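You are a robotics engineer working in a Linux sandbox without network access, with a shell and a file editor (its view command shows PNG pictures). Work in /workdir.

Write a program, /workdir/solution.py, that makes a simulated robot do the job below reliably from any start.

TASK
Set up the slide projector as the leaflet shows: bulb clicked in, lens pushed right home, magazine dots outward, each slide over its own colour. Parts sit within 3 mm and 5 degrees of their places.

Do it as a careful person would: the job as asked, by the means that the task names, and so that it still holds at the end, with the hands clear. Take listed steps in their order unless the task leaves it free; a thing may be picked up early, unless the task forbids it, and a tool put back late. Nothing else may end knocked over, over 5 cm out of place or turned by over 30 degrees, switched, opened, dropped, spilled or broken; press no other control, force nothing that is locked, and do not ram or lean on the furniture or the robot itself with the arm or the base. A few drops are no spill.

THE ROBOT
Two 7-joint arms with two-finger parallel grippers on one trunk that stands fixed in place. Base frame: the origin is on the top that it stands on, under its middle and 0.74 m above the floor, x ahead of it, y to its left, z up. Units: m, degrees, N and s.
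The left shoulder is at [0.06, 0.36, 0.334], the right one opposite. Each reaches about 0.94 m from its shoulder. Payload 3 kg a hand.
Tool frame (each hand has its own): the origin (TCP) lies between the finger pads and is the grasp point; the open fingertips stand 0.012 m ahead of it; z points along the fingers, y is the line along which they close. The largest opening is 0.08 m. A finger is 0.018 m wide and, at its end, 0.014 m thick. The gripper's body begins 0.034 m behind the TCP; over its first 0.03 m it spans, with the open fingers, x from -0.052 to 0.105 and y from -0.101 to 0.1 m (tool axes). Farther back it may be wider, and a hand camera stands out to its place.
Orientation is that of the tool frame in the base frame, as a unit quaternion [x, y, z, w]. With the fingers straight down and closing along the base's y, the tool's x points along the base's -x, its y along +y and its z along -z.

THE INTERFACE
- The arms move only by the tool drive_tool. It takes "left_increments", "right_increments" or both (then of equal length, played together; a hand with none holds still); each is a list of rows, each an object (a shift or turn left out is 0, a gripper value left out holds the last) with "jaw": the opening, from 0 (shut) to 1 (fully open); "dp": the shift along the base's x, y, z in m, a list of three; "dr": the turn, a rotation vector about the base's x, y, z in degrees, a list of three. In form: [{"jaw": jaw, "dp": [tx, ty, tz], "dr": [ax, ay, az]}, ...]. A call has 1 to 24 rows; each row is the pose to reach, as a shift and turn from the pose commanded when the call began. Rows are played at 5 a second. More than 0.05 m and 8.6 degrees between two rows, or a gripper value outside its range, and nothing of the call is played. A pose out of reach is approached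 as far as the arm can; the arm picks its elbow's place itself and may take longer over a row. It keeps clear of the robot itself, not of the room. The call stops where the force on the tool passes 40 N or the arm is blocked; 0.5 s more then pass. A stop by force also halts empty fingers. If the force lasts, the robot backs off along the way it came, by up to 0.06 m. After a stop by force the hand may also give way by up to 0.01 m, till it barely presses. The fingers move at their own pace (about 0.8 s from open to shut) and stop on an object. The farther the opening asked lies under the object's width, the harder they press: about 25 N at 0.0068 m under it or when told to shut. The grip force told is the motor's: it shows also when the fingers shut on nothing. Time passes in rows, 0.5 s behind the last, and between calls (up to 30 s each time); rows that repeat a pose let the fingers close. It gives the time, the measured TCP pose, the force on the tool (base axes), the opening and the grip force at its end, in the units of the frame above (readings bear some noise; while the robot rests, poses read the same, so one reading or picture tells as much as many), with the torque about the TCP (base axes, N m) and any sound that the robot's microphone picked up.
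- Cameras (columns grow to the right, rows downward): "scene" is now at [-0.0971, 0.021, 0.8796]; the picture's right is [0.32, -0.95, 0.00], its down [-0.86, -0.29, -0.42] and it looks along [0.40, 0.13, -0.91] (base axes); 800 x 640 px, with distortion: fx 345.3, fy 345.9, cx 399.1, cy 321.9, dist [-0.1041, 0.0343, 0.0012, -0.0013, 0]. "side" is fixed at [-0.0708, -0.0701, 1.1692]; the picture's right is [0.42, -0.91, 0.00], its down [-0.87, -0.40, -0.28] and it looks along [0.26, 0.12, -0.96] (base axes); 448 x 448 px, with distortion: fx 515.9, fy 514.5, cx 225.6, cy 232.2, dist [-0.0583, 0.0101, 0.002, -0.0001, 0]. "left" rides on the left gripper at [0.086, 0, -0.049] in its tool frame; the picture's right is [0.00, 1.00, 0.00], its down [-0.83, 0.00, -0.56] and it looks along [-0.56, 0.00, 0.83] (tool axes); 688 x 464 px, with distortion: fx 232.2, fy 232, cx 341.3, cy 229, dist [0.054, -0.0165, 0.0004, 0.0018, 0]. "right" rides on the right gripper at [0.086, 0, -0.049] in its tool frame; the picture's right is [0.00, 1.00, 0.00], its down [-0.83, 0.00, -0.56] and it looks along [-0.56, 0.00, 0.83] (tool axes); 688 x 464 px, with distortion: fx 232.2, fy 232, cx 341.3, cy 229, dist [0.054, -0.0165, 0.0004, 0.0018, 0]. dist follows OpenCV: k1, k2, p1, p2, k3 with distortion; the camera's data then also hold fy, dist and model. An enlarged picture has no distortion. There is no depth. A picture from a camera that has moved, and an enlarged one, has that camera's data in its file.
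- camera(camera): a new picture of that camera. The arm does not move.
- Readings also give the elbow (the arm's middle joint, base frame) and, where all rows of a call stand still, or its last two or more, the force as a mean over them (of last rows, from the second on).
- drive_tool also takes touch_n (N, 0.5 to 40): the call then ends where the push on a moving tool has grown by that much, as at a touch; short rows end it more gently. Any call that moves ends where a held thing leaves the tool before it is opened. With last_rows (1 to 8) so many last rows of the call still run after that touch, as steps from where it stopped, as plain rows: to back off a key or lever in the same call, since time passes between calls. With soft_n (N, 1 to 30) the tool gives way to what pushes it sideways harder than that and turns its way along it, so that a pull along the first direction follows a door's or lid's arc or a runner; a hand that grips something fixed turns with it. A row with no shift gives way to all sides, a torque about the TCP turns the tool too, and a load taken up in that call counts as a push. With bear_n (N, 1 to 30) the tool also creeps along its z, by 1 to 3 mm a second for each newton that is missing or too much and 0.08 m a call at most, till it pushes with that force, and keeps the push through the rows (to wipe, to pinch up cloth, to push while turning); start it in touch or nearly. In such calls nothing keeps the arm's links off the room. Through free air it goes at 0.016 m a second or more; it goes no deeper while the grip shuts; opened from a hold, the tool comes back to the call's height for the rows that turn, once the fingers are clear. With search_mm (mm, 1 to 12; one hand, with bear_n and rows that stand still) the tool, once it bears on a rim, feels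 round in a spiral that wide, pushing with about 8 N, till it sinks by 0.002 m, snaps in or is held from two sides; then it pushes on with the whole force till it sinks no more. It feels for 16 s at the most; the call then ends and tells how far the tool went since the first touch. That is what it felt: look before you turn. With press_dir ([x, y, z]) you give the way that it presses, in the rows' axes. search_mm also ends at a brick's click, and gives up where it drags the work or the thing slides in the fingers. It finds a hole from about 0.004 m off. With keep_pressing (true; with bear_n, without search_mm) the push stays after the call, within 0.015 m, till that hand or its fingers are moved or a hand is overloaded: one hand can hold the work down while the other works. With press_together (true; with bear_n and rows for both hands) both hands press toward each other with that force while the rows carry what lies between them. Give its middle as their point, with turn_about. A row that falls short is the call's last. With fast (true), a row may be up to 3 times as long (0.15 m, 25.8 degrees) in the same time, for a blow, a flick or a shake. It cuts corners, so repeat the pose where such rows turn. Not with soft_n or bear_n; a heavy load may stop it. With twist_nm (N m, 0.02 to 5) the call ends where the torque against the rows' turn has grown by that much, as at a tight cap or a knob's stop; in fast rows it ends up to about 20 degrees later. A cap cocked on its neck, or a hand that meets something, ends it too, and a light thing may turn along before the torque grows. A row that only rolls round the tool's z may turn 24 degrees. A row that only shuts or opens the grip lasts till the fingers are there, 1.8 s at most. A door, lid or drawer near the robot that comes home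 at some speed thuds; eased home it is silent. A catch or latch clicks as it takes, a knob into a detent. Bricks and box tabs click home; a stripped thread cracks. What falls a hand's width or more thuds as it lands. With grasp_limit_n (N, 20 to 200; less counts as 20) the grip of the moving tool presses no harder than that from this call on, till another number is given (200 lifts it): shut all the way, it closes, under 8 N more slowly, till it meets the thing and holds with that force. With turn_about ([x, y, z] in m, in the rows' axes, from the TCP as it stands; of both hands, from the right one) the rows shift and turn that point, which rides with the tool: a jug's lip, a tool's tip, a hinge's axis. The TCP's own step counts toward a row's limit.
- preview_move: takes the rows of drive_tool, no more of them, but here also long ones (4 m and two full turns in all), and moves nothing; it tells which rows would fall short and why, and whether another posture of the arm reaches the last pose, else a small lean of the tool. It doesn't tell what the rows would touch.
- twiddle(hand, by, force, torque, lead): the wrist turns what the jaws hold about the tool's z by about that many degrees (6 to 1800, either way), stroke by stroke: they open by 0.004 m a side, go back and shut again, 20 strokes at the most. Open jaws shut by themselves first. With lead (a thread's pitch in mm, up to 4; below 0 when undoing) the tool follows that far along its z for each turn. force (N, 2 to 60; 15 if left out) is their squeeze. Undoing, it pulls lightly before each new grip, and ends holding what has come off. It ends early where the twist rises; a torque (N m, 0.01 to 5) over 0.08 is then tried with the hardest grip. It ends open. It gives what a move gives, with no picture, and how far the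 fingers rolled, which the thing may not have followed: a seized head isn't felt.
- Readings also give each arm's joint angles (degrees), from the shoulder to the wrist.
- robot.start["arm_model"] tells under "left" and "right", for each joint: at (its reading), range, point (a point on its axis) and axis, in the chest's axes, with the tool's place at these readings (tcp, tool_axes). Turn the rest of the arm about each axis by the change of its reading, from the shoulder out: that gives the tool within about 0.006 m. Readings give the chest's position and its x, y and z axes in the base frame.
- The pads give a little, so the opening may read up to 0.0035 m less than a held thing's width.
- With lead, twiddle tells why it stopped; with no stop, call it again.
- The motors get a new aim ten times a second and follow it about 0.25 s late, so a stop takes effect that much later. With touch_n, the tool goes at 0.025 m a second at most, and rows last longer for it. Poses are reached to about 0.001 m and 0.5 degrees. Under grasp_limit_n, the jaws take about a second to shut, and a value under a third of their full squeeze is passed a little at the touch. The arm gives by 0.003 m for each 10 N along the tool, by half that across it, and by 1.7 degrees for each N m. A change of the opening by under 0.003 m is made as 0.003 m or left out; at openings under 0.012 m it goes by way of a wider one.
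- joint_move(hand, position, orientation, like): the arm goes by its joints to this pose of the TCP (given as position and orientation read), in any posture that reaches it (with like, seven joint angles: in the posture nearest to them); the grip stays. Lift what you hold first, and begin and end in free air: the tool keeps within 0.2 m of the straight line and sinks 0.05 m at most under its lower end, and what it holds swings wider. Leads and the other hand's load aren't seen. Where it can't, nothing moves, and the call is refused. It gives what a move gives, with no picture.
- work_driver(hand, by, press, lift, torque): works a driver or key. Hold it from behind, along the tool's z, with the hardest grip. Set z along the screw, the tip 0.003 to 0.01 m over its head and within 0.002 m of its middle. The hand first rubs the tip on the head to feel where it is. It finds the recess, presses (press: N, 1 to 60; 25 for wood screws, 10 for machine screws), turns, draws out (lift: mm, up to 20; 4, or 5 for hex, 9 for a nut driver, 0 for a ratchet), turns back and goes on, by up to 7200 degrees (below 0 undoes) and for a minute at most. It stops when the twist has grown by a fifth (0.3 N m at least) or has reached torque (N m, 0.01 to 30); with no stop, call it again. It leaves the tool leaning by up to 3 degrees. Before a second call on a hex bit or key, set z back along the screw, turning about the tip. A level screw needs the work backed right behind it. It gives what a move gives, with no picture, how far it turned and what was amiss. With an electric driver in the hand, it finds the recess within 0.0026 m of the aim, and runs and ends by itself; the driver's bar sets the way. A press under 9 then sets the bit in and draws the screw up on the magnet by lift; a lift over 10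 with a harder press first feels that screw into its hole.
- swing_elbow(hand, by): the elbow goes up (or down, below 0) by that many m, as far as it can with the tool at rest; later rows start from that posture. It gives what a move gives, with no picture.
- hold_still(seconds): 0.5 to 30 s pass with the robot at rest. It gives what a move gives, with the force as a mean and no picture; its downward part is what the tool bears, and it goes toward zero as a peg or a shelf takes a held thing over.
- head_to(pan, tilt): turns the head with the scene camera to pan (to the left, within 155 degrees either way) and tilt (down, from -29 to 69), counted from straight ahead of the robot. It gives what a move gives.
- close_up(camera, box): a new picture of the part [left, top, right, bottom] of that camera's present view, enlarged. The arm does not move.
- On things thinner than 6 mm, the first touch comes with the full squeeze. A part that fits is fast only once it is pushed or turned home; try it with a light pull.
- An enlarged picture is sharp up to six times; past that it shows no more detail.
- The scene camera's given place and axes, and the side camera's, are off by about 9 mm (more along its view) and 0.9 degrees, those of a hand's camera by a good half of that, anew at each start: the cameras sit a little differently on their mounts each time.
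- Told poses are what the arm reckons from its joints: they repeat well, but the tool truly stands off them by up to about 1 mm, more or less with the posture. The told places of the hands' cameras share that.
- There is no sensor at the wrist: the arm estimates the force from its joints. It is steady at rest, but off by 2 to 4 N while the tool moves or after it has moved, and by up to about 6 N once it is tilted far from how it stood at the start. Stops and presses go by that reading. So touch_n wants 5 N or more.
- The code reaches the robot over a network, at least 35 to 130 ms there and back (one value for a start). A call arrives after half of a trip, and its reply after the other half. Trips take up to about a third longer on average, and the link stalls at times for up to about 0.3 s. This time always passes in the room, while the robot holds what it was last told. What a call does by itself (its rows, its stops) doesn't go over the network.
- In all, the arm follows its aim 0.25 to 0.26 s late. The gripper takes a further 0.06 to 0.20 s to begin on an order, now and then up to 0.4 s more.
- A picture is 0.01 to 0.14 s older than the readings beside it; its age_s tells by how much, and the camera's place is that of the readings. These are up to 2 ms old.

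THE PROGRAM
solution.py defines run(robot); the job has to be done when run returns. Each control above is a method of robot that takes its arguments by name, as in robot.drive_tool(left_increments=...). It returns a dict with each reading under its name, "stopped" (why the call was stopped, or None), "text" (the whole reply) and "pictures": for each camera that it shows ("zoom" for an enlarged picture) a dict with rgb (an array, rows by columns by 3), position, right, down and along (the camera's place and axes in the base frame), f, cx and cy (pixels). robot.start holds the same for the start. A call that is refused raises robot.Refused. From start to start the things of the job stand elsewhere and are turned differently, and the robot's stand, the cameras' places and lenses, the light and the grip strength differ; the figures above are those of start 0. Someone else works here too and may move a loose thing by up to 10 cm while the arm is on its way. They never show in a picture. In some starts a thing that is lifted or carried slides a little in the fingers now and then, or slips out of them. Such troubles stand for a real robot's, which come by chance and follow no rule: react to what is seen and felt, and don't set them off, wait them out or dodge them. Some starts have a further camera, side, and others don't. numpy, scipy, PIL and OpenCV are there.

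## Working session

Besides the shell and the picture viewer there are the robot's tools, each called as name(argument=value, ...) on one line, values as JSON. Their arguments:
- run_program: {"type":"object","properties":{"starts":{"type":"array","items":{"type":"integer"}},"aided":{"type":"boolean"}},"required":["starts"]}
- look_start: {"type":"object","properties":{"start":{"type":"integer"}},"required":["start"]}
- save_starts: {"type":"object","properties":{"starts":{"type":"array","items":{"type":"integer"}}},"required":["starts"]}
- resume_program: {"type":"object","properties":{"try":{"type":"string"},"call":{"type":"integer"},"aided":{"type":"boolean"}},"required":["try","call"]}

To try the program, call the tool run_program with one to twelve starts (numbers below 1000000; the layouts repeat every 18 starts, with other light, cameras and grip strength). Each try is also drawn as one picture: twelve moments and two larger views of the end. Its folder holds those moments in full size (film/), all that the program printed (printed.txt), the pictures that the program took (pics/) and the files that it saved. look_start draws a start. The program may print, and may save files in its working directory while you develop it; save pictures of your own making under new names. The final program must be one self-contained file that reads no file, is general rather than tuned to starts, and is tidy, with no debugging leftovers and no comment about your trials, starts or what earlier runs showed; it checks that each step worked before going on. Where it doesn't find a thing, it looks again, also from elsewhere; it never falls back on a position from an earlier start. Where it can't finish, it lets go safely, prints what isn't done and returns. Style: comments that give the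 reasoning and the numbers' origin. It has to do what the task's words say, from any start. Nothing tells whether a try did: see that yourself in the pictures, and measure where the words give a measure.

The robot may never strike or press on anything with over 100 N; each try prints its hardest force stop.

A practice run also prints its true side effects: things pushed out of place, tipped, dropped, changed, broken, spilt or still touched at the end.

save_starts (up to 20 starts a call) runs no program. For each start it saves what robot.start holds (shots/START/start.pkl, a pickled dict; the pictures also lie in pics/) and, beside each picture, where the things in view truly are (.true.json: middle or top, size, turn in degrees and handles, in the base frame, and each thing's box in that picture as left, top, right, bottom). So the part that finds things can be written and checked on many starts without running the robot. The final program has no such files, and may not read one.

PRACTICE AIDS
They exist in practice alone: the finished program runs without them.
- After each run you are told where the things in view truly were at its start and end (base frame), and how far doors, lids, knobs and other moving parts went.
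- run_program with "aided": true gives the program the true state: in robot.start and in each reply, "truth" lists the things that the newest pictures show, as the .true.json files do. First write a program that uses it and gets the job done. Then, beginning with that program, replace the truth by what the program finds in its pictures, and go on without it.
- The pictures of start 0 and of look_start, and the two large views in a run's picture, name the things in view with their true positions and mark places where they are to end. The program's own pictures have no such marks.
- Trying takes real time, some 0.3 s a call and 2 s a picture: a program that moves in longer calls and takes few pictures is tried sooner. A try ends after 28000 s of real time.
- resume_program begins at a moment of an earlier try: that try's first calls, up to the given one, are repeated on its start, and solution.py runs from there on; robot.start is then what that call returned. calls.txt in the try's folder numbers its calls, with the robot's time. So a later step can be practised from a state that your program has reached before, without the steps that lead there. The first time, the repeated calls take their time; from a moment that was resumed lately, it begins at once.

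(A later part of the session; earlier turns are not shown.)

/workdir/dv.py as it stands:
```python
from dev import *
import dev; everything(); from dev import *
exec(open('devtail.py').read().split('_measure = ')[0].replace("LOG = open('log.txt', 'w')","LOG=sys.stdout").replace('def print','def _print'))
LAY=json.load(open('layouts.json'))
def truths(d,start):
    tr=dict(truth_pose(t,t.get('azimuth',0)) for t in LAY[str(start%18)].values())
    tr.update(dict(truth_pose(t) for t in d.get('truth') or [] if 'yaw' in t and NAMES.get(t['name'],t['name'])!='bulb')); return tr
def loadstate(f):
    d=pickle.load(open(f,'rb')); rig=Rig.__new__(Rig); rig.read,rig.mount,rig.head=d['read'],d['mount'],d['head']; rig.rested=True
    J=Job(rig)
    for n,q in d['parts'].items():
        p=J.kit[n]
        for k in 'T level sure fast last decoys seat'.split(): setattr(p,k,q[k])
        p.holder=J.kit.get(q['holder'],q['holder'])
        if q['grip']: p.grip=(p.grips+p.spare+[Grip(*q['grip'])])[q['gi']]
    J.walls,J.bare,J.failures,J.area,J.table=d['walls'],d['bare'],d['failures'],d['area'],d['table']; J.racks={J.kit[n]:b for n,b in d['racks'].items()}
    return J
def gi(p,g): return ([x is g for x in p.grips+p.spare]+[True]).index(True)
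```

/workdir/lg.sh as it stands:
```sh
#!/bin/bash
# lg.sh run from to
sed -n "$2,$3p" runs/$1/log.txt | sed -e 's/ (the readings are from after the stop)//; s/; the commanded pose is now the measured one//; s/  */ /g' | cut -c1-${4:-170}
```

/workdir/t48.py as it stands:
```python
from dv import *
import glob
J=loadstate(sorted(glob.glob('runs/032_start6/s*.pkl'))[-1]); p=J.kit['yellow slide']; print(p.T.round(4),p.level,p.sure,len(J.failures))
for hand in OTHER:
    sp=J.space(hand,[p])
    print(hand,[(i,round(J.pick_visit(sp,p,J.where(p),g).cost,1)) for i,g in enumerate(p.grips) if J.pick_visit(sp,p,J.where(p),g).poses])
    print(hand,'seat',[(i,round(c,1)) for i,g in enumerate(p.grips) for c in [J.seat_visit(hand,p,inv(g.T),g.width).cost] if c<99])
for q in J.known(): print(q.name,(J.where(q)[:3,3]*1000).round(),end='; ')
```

```bash
cd /workdir && cat src/scout.py; ./lg.sh 032_start6 0 400 170 | tail -70
```

```text
# ---------------------------------------------------------------- getting about, and keeping track of the things
Sighting = namedtuple("Sighting", "T found share")  # a fitted pose, the share of its edges found, the share in view
CELL = 0.02
GRID = np.stack(np.meshgrid(np.arange(-0.1, 0.9, CELL), np.arange(-0.8, 0.81, CELL), 0.0, indexing="ij"), -1)[:, :, 0]
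SIDES = np.array([Z] + [apply(turn("z", heading) @ turn("y", tilt), Z) for tilt in (25, 45, 62) for heading in range(0, 360, 36)])
COLUMNS = [part for foot in FOOT.values() for part in placed(pose(foot), [box(-60, 60, -60, 60, 0, 400)])]
# How far off a pose found by colours may be, and how far to seek edges: big things are placed less well by
# them, the lens may lie on its cradle or half off it, and what has fallen may lean on anything.
ROUGH = {"leaflet": ([0.015, 0.015, 0.001, 0.1, 0.1, 3], 0.03), "projector": ([0.006, 0.006, 0.001, 0.2, 0.2, 3], 0.014),
         "lens": ([0.006, 0.006, 0.004, 5, 5, 6], 0.01), "level": ([0.004, 0.004, 0.001, 0.5, 0.5, 6], 0.006),
         "fallen": ([0.005, 0.005, 0.01, 10, 10, 8], 0.01)}
DECKS = (0.05, 0.078, 0.128)  # what falls on the projector may land on its base, the magazine or the cover


def moved_solids(T, solids):
    return [np.column_stack([n, planes[:, 3] - n @ T[:3, 3]]) for planes in solids for n in [planes[:, :3] @ T[:3, :3].T]]


def shows(part, sighting, rough=False):
    """Whether a fit is a true one. Chance does more with few edges; far off, fewer of the true ones are found."""
    least = max(part.least - 0.1, 0.33) if rough else part.least
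    return sighting.share > 0.15 and sighting.found > least + 0.15 * (1 - sighting.share)


class Scout(Planner):
    def __init__(self, rig):
        super().__init__(rig)
        self.area = self.table = None  # two corners of the table, and which points of the grid lie on it
        self.doubt = np.ones(GRID.shape[:2])  # how likely each point is to hide something
        self.misses = 0  # the looks in a row that were in vain

    def travel(self, hand, goal):
        rig = self.rig
        way = self.space(hand, (), rig.angles(OTHER[hand])).route(rig.angles(hand), goal, self.hull(hand))
        if way is None:
            raise Setback(f"the {hand} arm finds no way")
        for corner in way:
            rig.swing(hand, corner)

    def park(self, hand):
        if np.abs(self.rig.angles(hand) - PARK).max() > 15:
            self.travel(hand, PARK)

    def park_both(self):
        """One arm may have to make way for the other."""
        try:
            self.park("left")
        except Setback:
            self.park("right")
            self.park("left")
        self.park("right")

    def visit(self, hand, visit, opening=None):
        """Go to where a visit begins. It counts as a failure until it has been seen through."""
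        rig = self.rig
        self.failures.append((hand, visit.poses[-1]))
        if opening and opening < rig.width(hand):
            rig.jaws(hand, opening)
        self.travel(hand, visit.angles)
        if opening and opening > rig.width(hand) + 0.002:
            rig.jaws(hand, opening)
        if len(visit.poses) > 1 and not rig.can_reach(hand, visit.poses[1:]):
            raise Setback(f"the {hand} arm would come too near the robot")

    def screens(self, here, part=None, within=0.3):
        """The solids of the other things about this point, which may hide a part there."""
        solids = [solid for other in self.known() if other is not part for T in [self.where(other)]
                  if np.linalg.norm(T[:3, 3] - here) < within for solid in moved_solids(T, other.shape.solids)]
        return solids + box_solids([self.racks[part]] if part in self.racks and part.level and part.holder is None else [])

    def measure(self, shot, part, spread, reach, axes=None, blur=0.00025, seeds=range(6)):
        """Fit a part to a picture. The search goes by chance and may end on the wrong edges, so the best try counts."""
        T = part.levelled(part.T) if part.level and part.holder is None else self.where(part)
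        screens = self.screens(T[:3, 3], part)
        return max((Sighting(*fit(part.shape, T, [shot], spread, reach, screens, axes, blur, seed)) for seed in seeds),
                   key=lambda sighting: sighting.found)

    def climb(self, shot, part, starts, spread, reach, blur, worth, rounds, axes=None):
        """The fit of most worth from several starts; the better ones are tried again and again from near by."""
        rng, before = np.random.default_rng(0), part.T

        def fitted(T):
            self.note(part, T, part.holder)
            sighting = self.measure(shot, part, spread, reach, axes, blur, rng.integers(1000, size=1))
            return worth(sighting), sighting

        def jolted(T):
            about = pose(T[:3, 3]) if axes is None else axes
            return about @ twist(rng.normal(size=6) * np.append(spread[:3], np.radians(spread[3:]))) @ inv(about) @ T

        chains = [fitted(T) for T in starts]
        for _ in range(rounds):
            chains.sort(key=lambda chain: -chain[0])
            chains = [max(chain, fitted(jolted(chain[1].T)), key=lambda chain: chain[0])
                      for chain in chains[:len(chains) // 2 + 2] if chain[0] >= 0.25 * chains[0][0]]
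        part.T = before
        return max(chains, key=lambda chain: chain[0], default=(0.0, Sighting(None, 0.0, 0.0)))

    def picture(self, camera, part, margin=0.0):
        self.rig.rest()
        return self.rig.shot(camera, corners([(T, half + margin) for T, half in placed(self.where(part), part.boxes)]))

    def view(self, points, facing, distance, part=None):
        """Bring an empty hand to where its camera has a free view of these points, which face this way.

        The other arm makes way, unless it holds the part that is looked at.
        """
        target = points.mean(0)
        holder = part.holder if part and part.holder in OTHER else None
        screens = self.screens(target, part, 0.5) + box_solids(COLUMNS + (placed(self.rig.tool(holder), HAND_BOXES) if holder else []))
        slant = np.abs(SIDES @ self.where(part)[:3, 0]) if isinstance(part, Plate) else 1  # edge-on, a plate shows too little
        cameras = []
        for side in SIDES[(SIDES @ facing > 0.25) & (slant > 0.35)]:
            eye, right = target + distance * side, unit(np.cross(side, [0.01, 1, 0]))
            # After looks that were in vain, other sides get their chance.
            cost = 15 * hidden(points, eye, screens).mean() + 3 * (1 - side @ facing) + CHANCE.uniform(0, min(self.misses / 2, 2))
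            camera = pose(eye, np.column_stack([right, np.cross(right, side), -side]))
            cameras += [(cost, camera @ turn("z", roll)) for roll in range(0, 360, 45)]
        cameras = sorted(cameras, key=lambda entry: entry[0])[:140]
        hull = [(T, half + 0.015) for T, half in hand_boxes(0.08)]
        best = NOWHERE
        for hand in OTHER:
            if not self.load(hand):
                ways = [(cost, [camera @ inv(self.rig.mount[hand])], hand) for cost, camera in cameras]
                space = self.space(hand, (), self.rig.angles(holder) if holder else PARK)
                best = min(best, self.best_visit(space, ways, hull, best.cost), key=lambda visit: visit.cost)
        if best.poses is None:
            raise Setback("no hand gets a view")
        if not holder:
            self.park(OTHER[best.choice])
        self.visit(best.choice, best, 0.08)
        self.failures.pop()
        return best.choice

    def refine(self, hand, part):
        """Measure a thing with this hand's camera. Gives whether it is about where it was thought to be."""
        spread = ([0.001, 0.001, 0.001, 1.5, 1.5, 1.5] if part.holder and part.fast else
                  [0.006, 0.006, 0.0007, 0.3, 0.3, 4] if part.level else
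                  [0.002, 0.002, 0.002, 2, 2, 2] if part.sure else [0.005, 0.005, 0.006, 5, 5, 5])
        shot = self.picture(hand, part, 0.012)
        sighting = self.measure(shot, part, spread, 0.012)
        if sighting.share and sighting.found < part.least + 0.15:
            # So wide a search may end on the wrong one of two edges that lie close together.
            closer = self.climb(shot, part, [sighting.T] * 4, np.divide(spread, 3), 0.004, 0.00025, lambda sighting: sighting.found, 4)[1]
            sighting = closer if closer.found > sighting.found + 0.1 else sighting
        if shows(part, sighting):
            self.note(part, sighting.T, part.holder)
            part.sure = True
        self.misses = 0 if shows(part, sighting) else self.misses + 1
        return shows(part, sighting)

    def find(self, hand, part):
        """Measure a thing that this hand looks at. If it isn't there, look round: it may have been moved."""
        if self.refine(hand, part):
            return
        self.lose(part)
        place = part.last[:3, 3]
        colours = Colours(self.rig.shot(hand, place + SIGNS * [0.15, 0.15, 0]))
        if not (self.recognise(part, colours, (place[:2] - 0.13, place[:2] + 0.13)) and self.refine(hand, part)):
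            part.decoys.append(place)
            raise Setback(f"the {part.name} isn't where it was")

    def inspect(self, part):
        """Measure a thing with a hand that is free: from above, and a plate toward its face."""
        T = self.where(part)
        points = corners(placed(T, part.boxes))
        face = T[:3, 0] * (1 if T[2, 0] > 0 else -1) * isinstance(part, Plate)
        hand = self.view(points[points[:, 2] >= np.median(points[:, 2])] + 0.002 * Z, unit(Z + face),
                         0.17 + np.ptp(points, axis=0).max() / 2, part)
        self.find(hand, part)
        if part.name.endswith("slide"):
            self.find_top(self.picture(hand, part), part)

    def find_top(self, shot, slide):
        """A slide's picture has a sun in its upper half; a fallen slide is to stand the same way up as the others."""
        y, z = np.meshgrid(*(np.arange(1 - half, half - 0.5, 0.5) for half in WINDOW))
        T = self.where(slide)
        x = np.full_like(y, 1.5 * np.sign((shot.eye - T[:3, 3]) @ T[:3, 0]))
        points = apply(T, np.dstack([x, y, z]) / 1000)
        if shot.sees(points.reshape(-1, 3), self.screens(T[:3, 3], slide)).mean() > 0.95:
            light = shot.sample(shot.channels[..., 0], shot.project(points))
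            spot = ndimage.gaussian_filter(light - ndimage.grey_opening(light, 15), 2)
            if z.flat[np.argmax(spot)] < 0:
                slide.T = slide.T @ turn("x", 180)

    def guesses(self, part, colours, area, fallen):
        """Poses to begin fitting from: where the colours suit, and for a plate the slots beside its mates."""
        places = [(stance, area) for stance in (part.stances + part.leans if fallen else part.stances[:1])]
        projector = self.kit["projector"]
        if fallen and projector.T is not None:
            deck = corners(placed(projector.T, projector.boxes))[:, :2]
            places += [(shift(z=level) @ stance, (np.maximum(deck.min(0), area[0]), np.minimum(deck.max(0), area[1])))
                       for stance, _ in places for level in DECKS]
        found = [guess for stance, within in places for guess in colours.candidates(part.shape, stance, within)]
        for mate in self.mates(part) if not fallen else ():
            beside = np.array([mate @ mm(k * part.pitch) for k in (-1, 1)])
            found += zip(colours.match(part.shape, beside), beside)
        found = [T for match, T in sorted(found, key=lambda guess: -guess[0]) if match > 0.2
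                 and sum(np.linalg.norm(T[:3, 3] - place) < 0.015 for place in part.decoys) < 2][:16 if fallen else 6]
        if fallen and part.name.endswith("slide"):
            found += [T @ turn("x", 90) for T in found]  # the colours don't tell which way its window lies
        if fallen and part.home in self.known():
            found += [self.where(part.home) @ part.seat @ jam for jam in part.jams]
        return found

    def mates(self, part):
        """Slides, and glasses, stand face to face in their racks: the poses of those that share this one's rack."""
        return [other.T for other in self.known() if isinstance(part, Plate) and isinstance(other, Plate)
                and other.holder is None and other.level and other.home is part.home]

    def recognise(self, part, colours, area):
        """Whether a missing thing shows in a picture; it gets the pose in which it shows best."""
        mates, (boxes, halves) = self.mates(part), stacked(part.boxes)
        plates = [other for other in self.known() if isinstance(other, Plate)]
        table = [box(-1000, 1000, -1000, 1000, -100, 0)]
        ground, thin = stacked(table + self.boxes()), stacked(table + [placed(self.where(other), other.boxes)[0] for other in plates])

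        def worth(sighting):
            match = colours.match(part.shape, sighting.T[None])[0]
            return (match > 0.2) * (match * sighting.found) ** 2 * min(sighting.share, 0.75)

        def in_row(sighting):
            return any((np.abs(apply(inv(T), sighting.T[:3, 3])) < [0.16, 0.012, 0.01]).all() for T in mates)

        def worth_standing(sighting):
            return worth(sighting) * (3 if in_row(sighting) else 1)

        def worth_fallen(sighting):
            """It has to rest on something, and can't lie in the table or right through a plate."""
            there = (sighting.T @ boxes)[None]
            return worth(sighting) * (box_gap(there, halves, *ground)[0] < 0.008 and box_gap(there, halves, *thin)[0] > -0.005)

        self.blot_out(colours, self.known())
        part.level = part.name != "lens"
        value, best = self.climb(colours.shot, part, self.guesses(part, colours, area, False),
                                 *ROUGH.get(part.name, ROUGH["level"]), 0.0006, worth_standing, 5)
        # Standing in line with its mates makes up for faint edges, such as those of the condenser, which mirrors the wood.
        level, good = part.level, value > 0 and best.share > (0.6 if part.home else 0.15) and shows(
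            part, best._replace(found=best.found + 0.06 * in_row(best)), rough=True)
        if part.home and part.last is not None:
            # It may have fallen, and then on top of another thing too. So many poses need a closer fit.
            self.blot_out(colours, plates + [other for other in self.known() if other.name == "leaflet"])
            part.level = False
            more, other = self.climb(colours.shot, part, self.guesses(part, colours, area, True), *ROUGH["fallen"], 0.0005, worth_fallen, 12)
            if more > (1.3 * worth(best) if good else 0) and shows(part, other) and other.share > 0.4:
                level, good, best = False, True, other
        if good:
            self.settle(part, best.T, level)
        return good

    def blot_out(self, colours, parts):
        colours.uncover()
        for part in parts:
            colours.cover(placed(self.where(part), part.boxes), 0.008 if part.name == "leaflet" else 0.002)

    def search(self, shot):
        """Look in a picture for the things that are missing."""
        colours = Colours(shot)
        if self.table is None:
            self.area = colours.table()
            self.table = ((GRID[..., :2] > self.area[0]) & (GRID[..., :2] < self.area[1])).all(-1)
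            self.walls = room_boxes(*self.area)
        for part in self.kit.values():
            if part.T is None:
                self.recognise(part, colours, self.area)
        # Where bare wood shows from near enough, nothing is likely to lie.
        self.blot_out(colours, self.known())
        points = GRID.reshape(-1, 3)
        clear = shot.sees(points) & (np.linalg.norm(points - shot.eye, axis=1) < shot.f / 600)
        plain = shot.sample(cv2.blur(np.float32(colours.plain()), (21, 21)), shot.project(GRID)) * clear.reshape(self.table.shape)
        self.doubt *= np.where(plain > 0.7, 0.1, 1)
        return plain > 0.99

    def settle(self, part, T, level):
        """Note where a thing was found. Of the poses that look alike, keep that nearest to how it stood before."""
        part.level = level and part.grip is None  # what has been dropped may only seem to stand as usual
        if isinstance(part, Plate) and part.level:
            self.racks[part] = placed(shift(z=-T[2, 3]) @ T, [box(-23, 23, -30, 30, 0, 20)])[0]
        before = turn("z", -90) if part.last is None else part.last
        part.T = min((T @ same for same in part.alike), key=lambda T: apart(T, before)[1])

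    def lose(self, part):
        part.last, part.holder, part.T, part.sure = self.where(part), None, None, False

    def confirm(self, shot, part):
        """See from the head whether a thing is still there. What a hand has measured is truer, so that is kept."""
        spread, reach = ROUGH["leaflet" if part.name == "leaflet" else "level"]
        sighting = self.measure(shot, part, spread, reach, blur=0.0006, seeds=range(3))
        distance, angle = apart(sighting.T, self.where(part))
        if sighting.share < (0.15 if part.name == "projector" else 0.55) or (
                shows(part, sighting, rough=True) and distance < reach + 0.002 and angle < 8):
            return
        if part.holder is None:
            self.lose(part)
        else:
            part.sure = False

    def survey(self):
        """See where all the things are: from the head, and then with the hands where it can't see."""
        self.park_both()
        shot = self.rig.overview()
        for part in self.kit.values():
            if part in self.known() and part.holder not in OTHER:
                self.confirm(shot, part)
        self.doubt[:] = 1
        self.unseen = []
        plain = self.search(shot)
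        roomy = ndimage.distance_transform_edt(plain & self.table) * CELL >= 0.06
        self.bare = GRID[roomy & ndimage.binary_erosion(self.table, iterations=5)][:, :2]
        for count in range(12):
            # The lamp block is only in the way, and may stay unfound.
            missing = [part for part in self.kit.values() if part.T is None and (count < 2 or part.name != "lamp block")]
            if not missing:
                return
            self.look_out(missing[0])
        for part in missing:
            part.decoys = []
        if any(part.T is None for part in missing):
            raise Setback(f"the {missing[0].name} isn't to be seen")

    def look_out(self, part):
        """Take a hand's camera to where this thing most likely is.

        That is where no bare wood was seen, and near where it was, near its mates, or else near the projector.
        """
        def near(T, width):
            return np.exp(-(np.linalg.norm(GRID[..., :2] - T[:2, 3], axis=-1) / width) ** 2)

        frames, halves = stacked(self.boxes() + FRAME_BOXES + COLUMNS)
        taken = ball_box_gap((GRID + [0, 0, 0.014]).reshape(-1, 1, 3), np.zeros(1), frames[None], halves) < 0.005
        projector = self.kit["projector"].T
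        likely = 0.02 * near(shift(0.25) if projector is None else projector, 0.4) + sum(near(T, 0.06) for T in self.mates(part))
        if part.last is not None:
            likely = likely / 3 + near(part.last, 0.13)
        weight = self.doubt * self.table * likely * np.where(taken.reshape(likely.shape), 0.3 * (part.last is not None), 1)
        centre = GRID[np.unravel_index(np.argmax(ndimage.gaussian_filter(weight, 2.5)), weight.shape)]
        about = np.linalg.norm(GRID - centre, axis=-1) < 0.11
        points = GRID[about & (weight >= 0.3 * weight[about].max())] + [0, 0, 0.03]
        self.doubt[about] *= 0.3
        # Keep above whatever hasn't been found.
        tallest = max(corners(other.boxes)[:, 2].max() + 0.03 for other in self.kit.values() if other.T is None)
        self.unseen = [box(0, 900, -800, 800, 0, tallest * 1000)]
        try:
            hand = self.view(points, Z, 0.2 + tallest)
            shot = self.rig.shot(hand, points.mean(0) + SIGNS * [0.13, 0.13, 0])
        except Setback:
            return
        finally:
            self.unseen = []
        self.search(shot)
        self.misses = self.misses + 1 if part.T is None else 0sed: -e expression #1, char 6: invalid usage of line address 0
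```

```bash
cd /workdir && cat lg.sh; wc -l runs/032_start6/log.txt; grep -n -i "setback\|plan_pick\|install" runs/032_start6/log.txt | cut -c1-200 | tail -50; OMP_NUM_THREADS=1 python3 t48.py
```

```text
#!/bin/bash
# lg.sh run from to
sed -n "$2,$3p" runs/$1/log.txt | sed -e 's/ (the readings are from after the stop)//; s/; the commanded pose is now the measured one//; s/  */ /g' | cut -c1-${4:-170}
302 runs/032_start6/log.txt
180:== install red slide t 669 real 526
181:   plan_pick -> red slide 16.2 right grip w3 c2.0 visit 1.2 [-39.  40.  24. 118. -29. 100.   3.]
198:   plan_pick -> yellow slide inf None None None
199:== install yellow slide t 763 real 578
200:   plan_pick -> yellow slide inf None None None
202:Setback: no hand has room to take the yellow slide.
207:   plan_pick -> yellow slide inf None None None
208:== install yellow slide t 772 real 590
209:   plan_pick -> yellow slide inf None None None
211:Setback: no hand has room to take the yellow slide.
216:   plan_pick -> yellow slide inf None None None
217:== install yellow slide t 772 real 602
218:   plan_pick -> yellow slide inf None None None
220:Setback: no hand has room to take the yellow slide.
225:   plan_pick -> yellow slide inf None None None
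226:== install yellow slide t 772 real 614
227:   plan_pick -> yellow slide inf None None None
229:Setback: no hand has room to take the yellow slide.
234:   plan_pick -> yellow slide inf None None None
235:== install yellow slide t 772 real 625
236:   plan_pick -> yellow slide inf None None None
238:Setback: no hand has room to take the yellow slide.
243:   plan_pick -> yellow slide inf None None None
244:== install yellow slide t 772 real 637
245:   plan_pick -> yellow slide inf None None None
247:Setback: no hand has room to take the yellow slide.
252:   plan_pick -> yellow slide inf None None None
253:== install yellow slide t 772 real 649
254:   plan_pick -> yellow slide inf None None None
256:Setback: no hand has room to take the yellow slide.
261:   plan_pick -> yellow slide inf None None None
262:== install yellow slide t 772 real 660
263:   plan_pick -> yellow slide inf None None None
265:Setback: no hand has room to take the yellow slide.
270:   plan_pick -> yellow slide inf None None None
271:== install yellow slide t 772 real 669
272:   plan_pick -> yellow slide inf None None None
274:Setback: no hand has room to take the yellow slide.
279:   plan_pick -> yellow slide inf None None None
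280:== install yellow slide t 772 real 678
281:   plan_pick -> yellow slide inf None None None
283:Setback: no hand has room to take the yellow slide.
288:   plan_pick -> yellow slide inf None None None
289:== install yellow slide t 772 real 688
290:   plan_pick -> yellow slide inf None None None
292:Setback: no hand has room to take the yellow slide.
297:   plan_pick -> yellow slide inf None None None
298:== install yellow slide t 772 real 698
299:   plan_pick -> yellow slide inf None None None
301:Setback: no hand has room to take the yellow slide.
[[ 0.088  0.996 -0.     0.265]
 [-0.996  0.088  0.    -0.448]
 [ 0.     0.     1.     0.029]
 [ 0.     0.     0.     1.   ]] True True 1
left []
left seat [(0, np.float64(4.5)), (5, np.float64(4.8)), (10, np.float64(3.0)), (11, np.float64(2.4)), (12, np.float64(9.2)), (15, np.float64(3.8)), (16, np.float64(8.4)), (17, np.float64(3.2)), (24, np.float64(4.6)), (25, np.float64(5.3)), (26, np.float64(10.6)), (27, np.float64(5.4)), (40, np.float64(4.4)), (41, np.float64(5.2)), (42, np.float64(4.1)), (43, np.float64(4.6))]
right [(0, np.float64(13.8)), (4, np.float64(4.8)), (5, np.float64(12.8)), (8, np.float64(4.2)), (10, np.float64(15.0)), (13, np.float64(7.0)), (15, np.float64(17.1)), (19, np.float64(7.8)), (24, np.float64(13.6)), (25, np.float64(13.6)), (28, np.float64(8.4)), (29, np.float64(7.0)), (30, np.float64(3.2)), (31, np.float64(2.5)), (33, np.float64(1.9))]
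right seat []
leaflet [ 615. -171.    1.]; projector [ 309. -217.    0.]; cover [ 354. -164.   50.]; magazine [ 257. -215.   50.]; lens [ 348. -293.   84.]; red slide [ 259. -171.   79.]; blue slide [ 257. -214.   79.]; yellow slide [ 265. -448.   29.]; green slide [ 254. -258.   79.]; heat filter [ 352. -201.   84.]; white slide [ 258. -193.   79.]; condenser [ 354. -165.   84.]; bulb [ 355. -126.   87.]; lamp block [259. 145.   0.]; 
```

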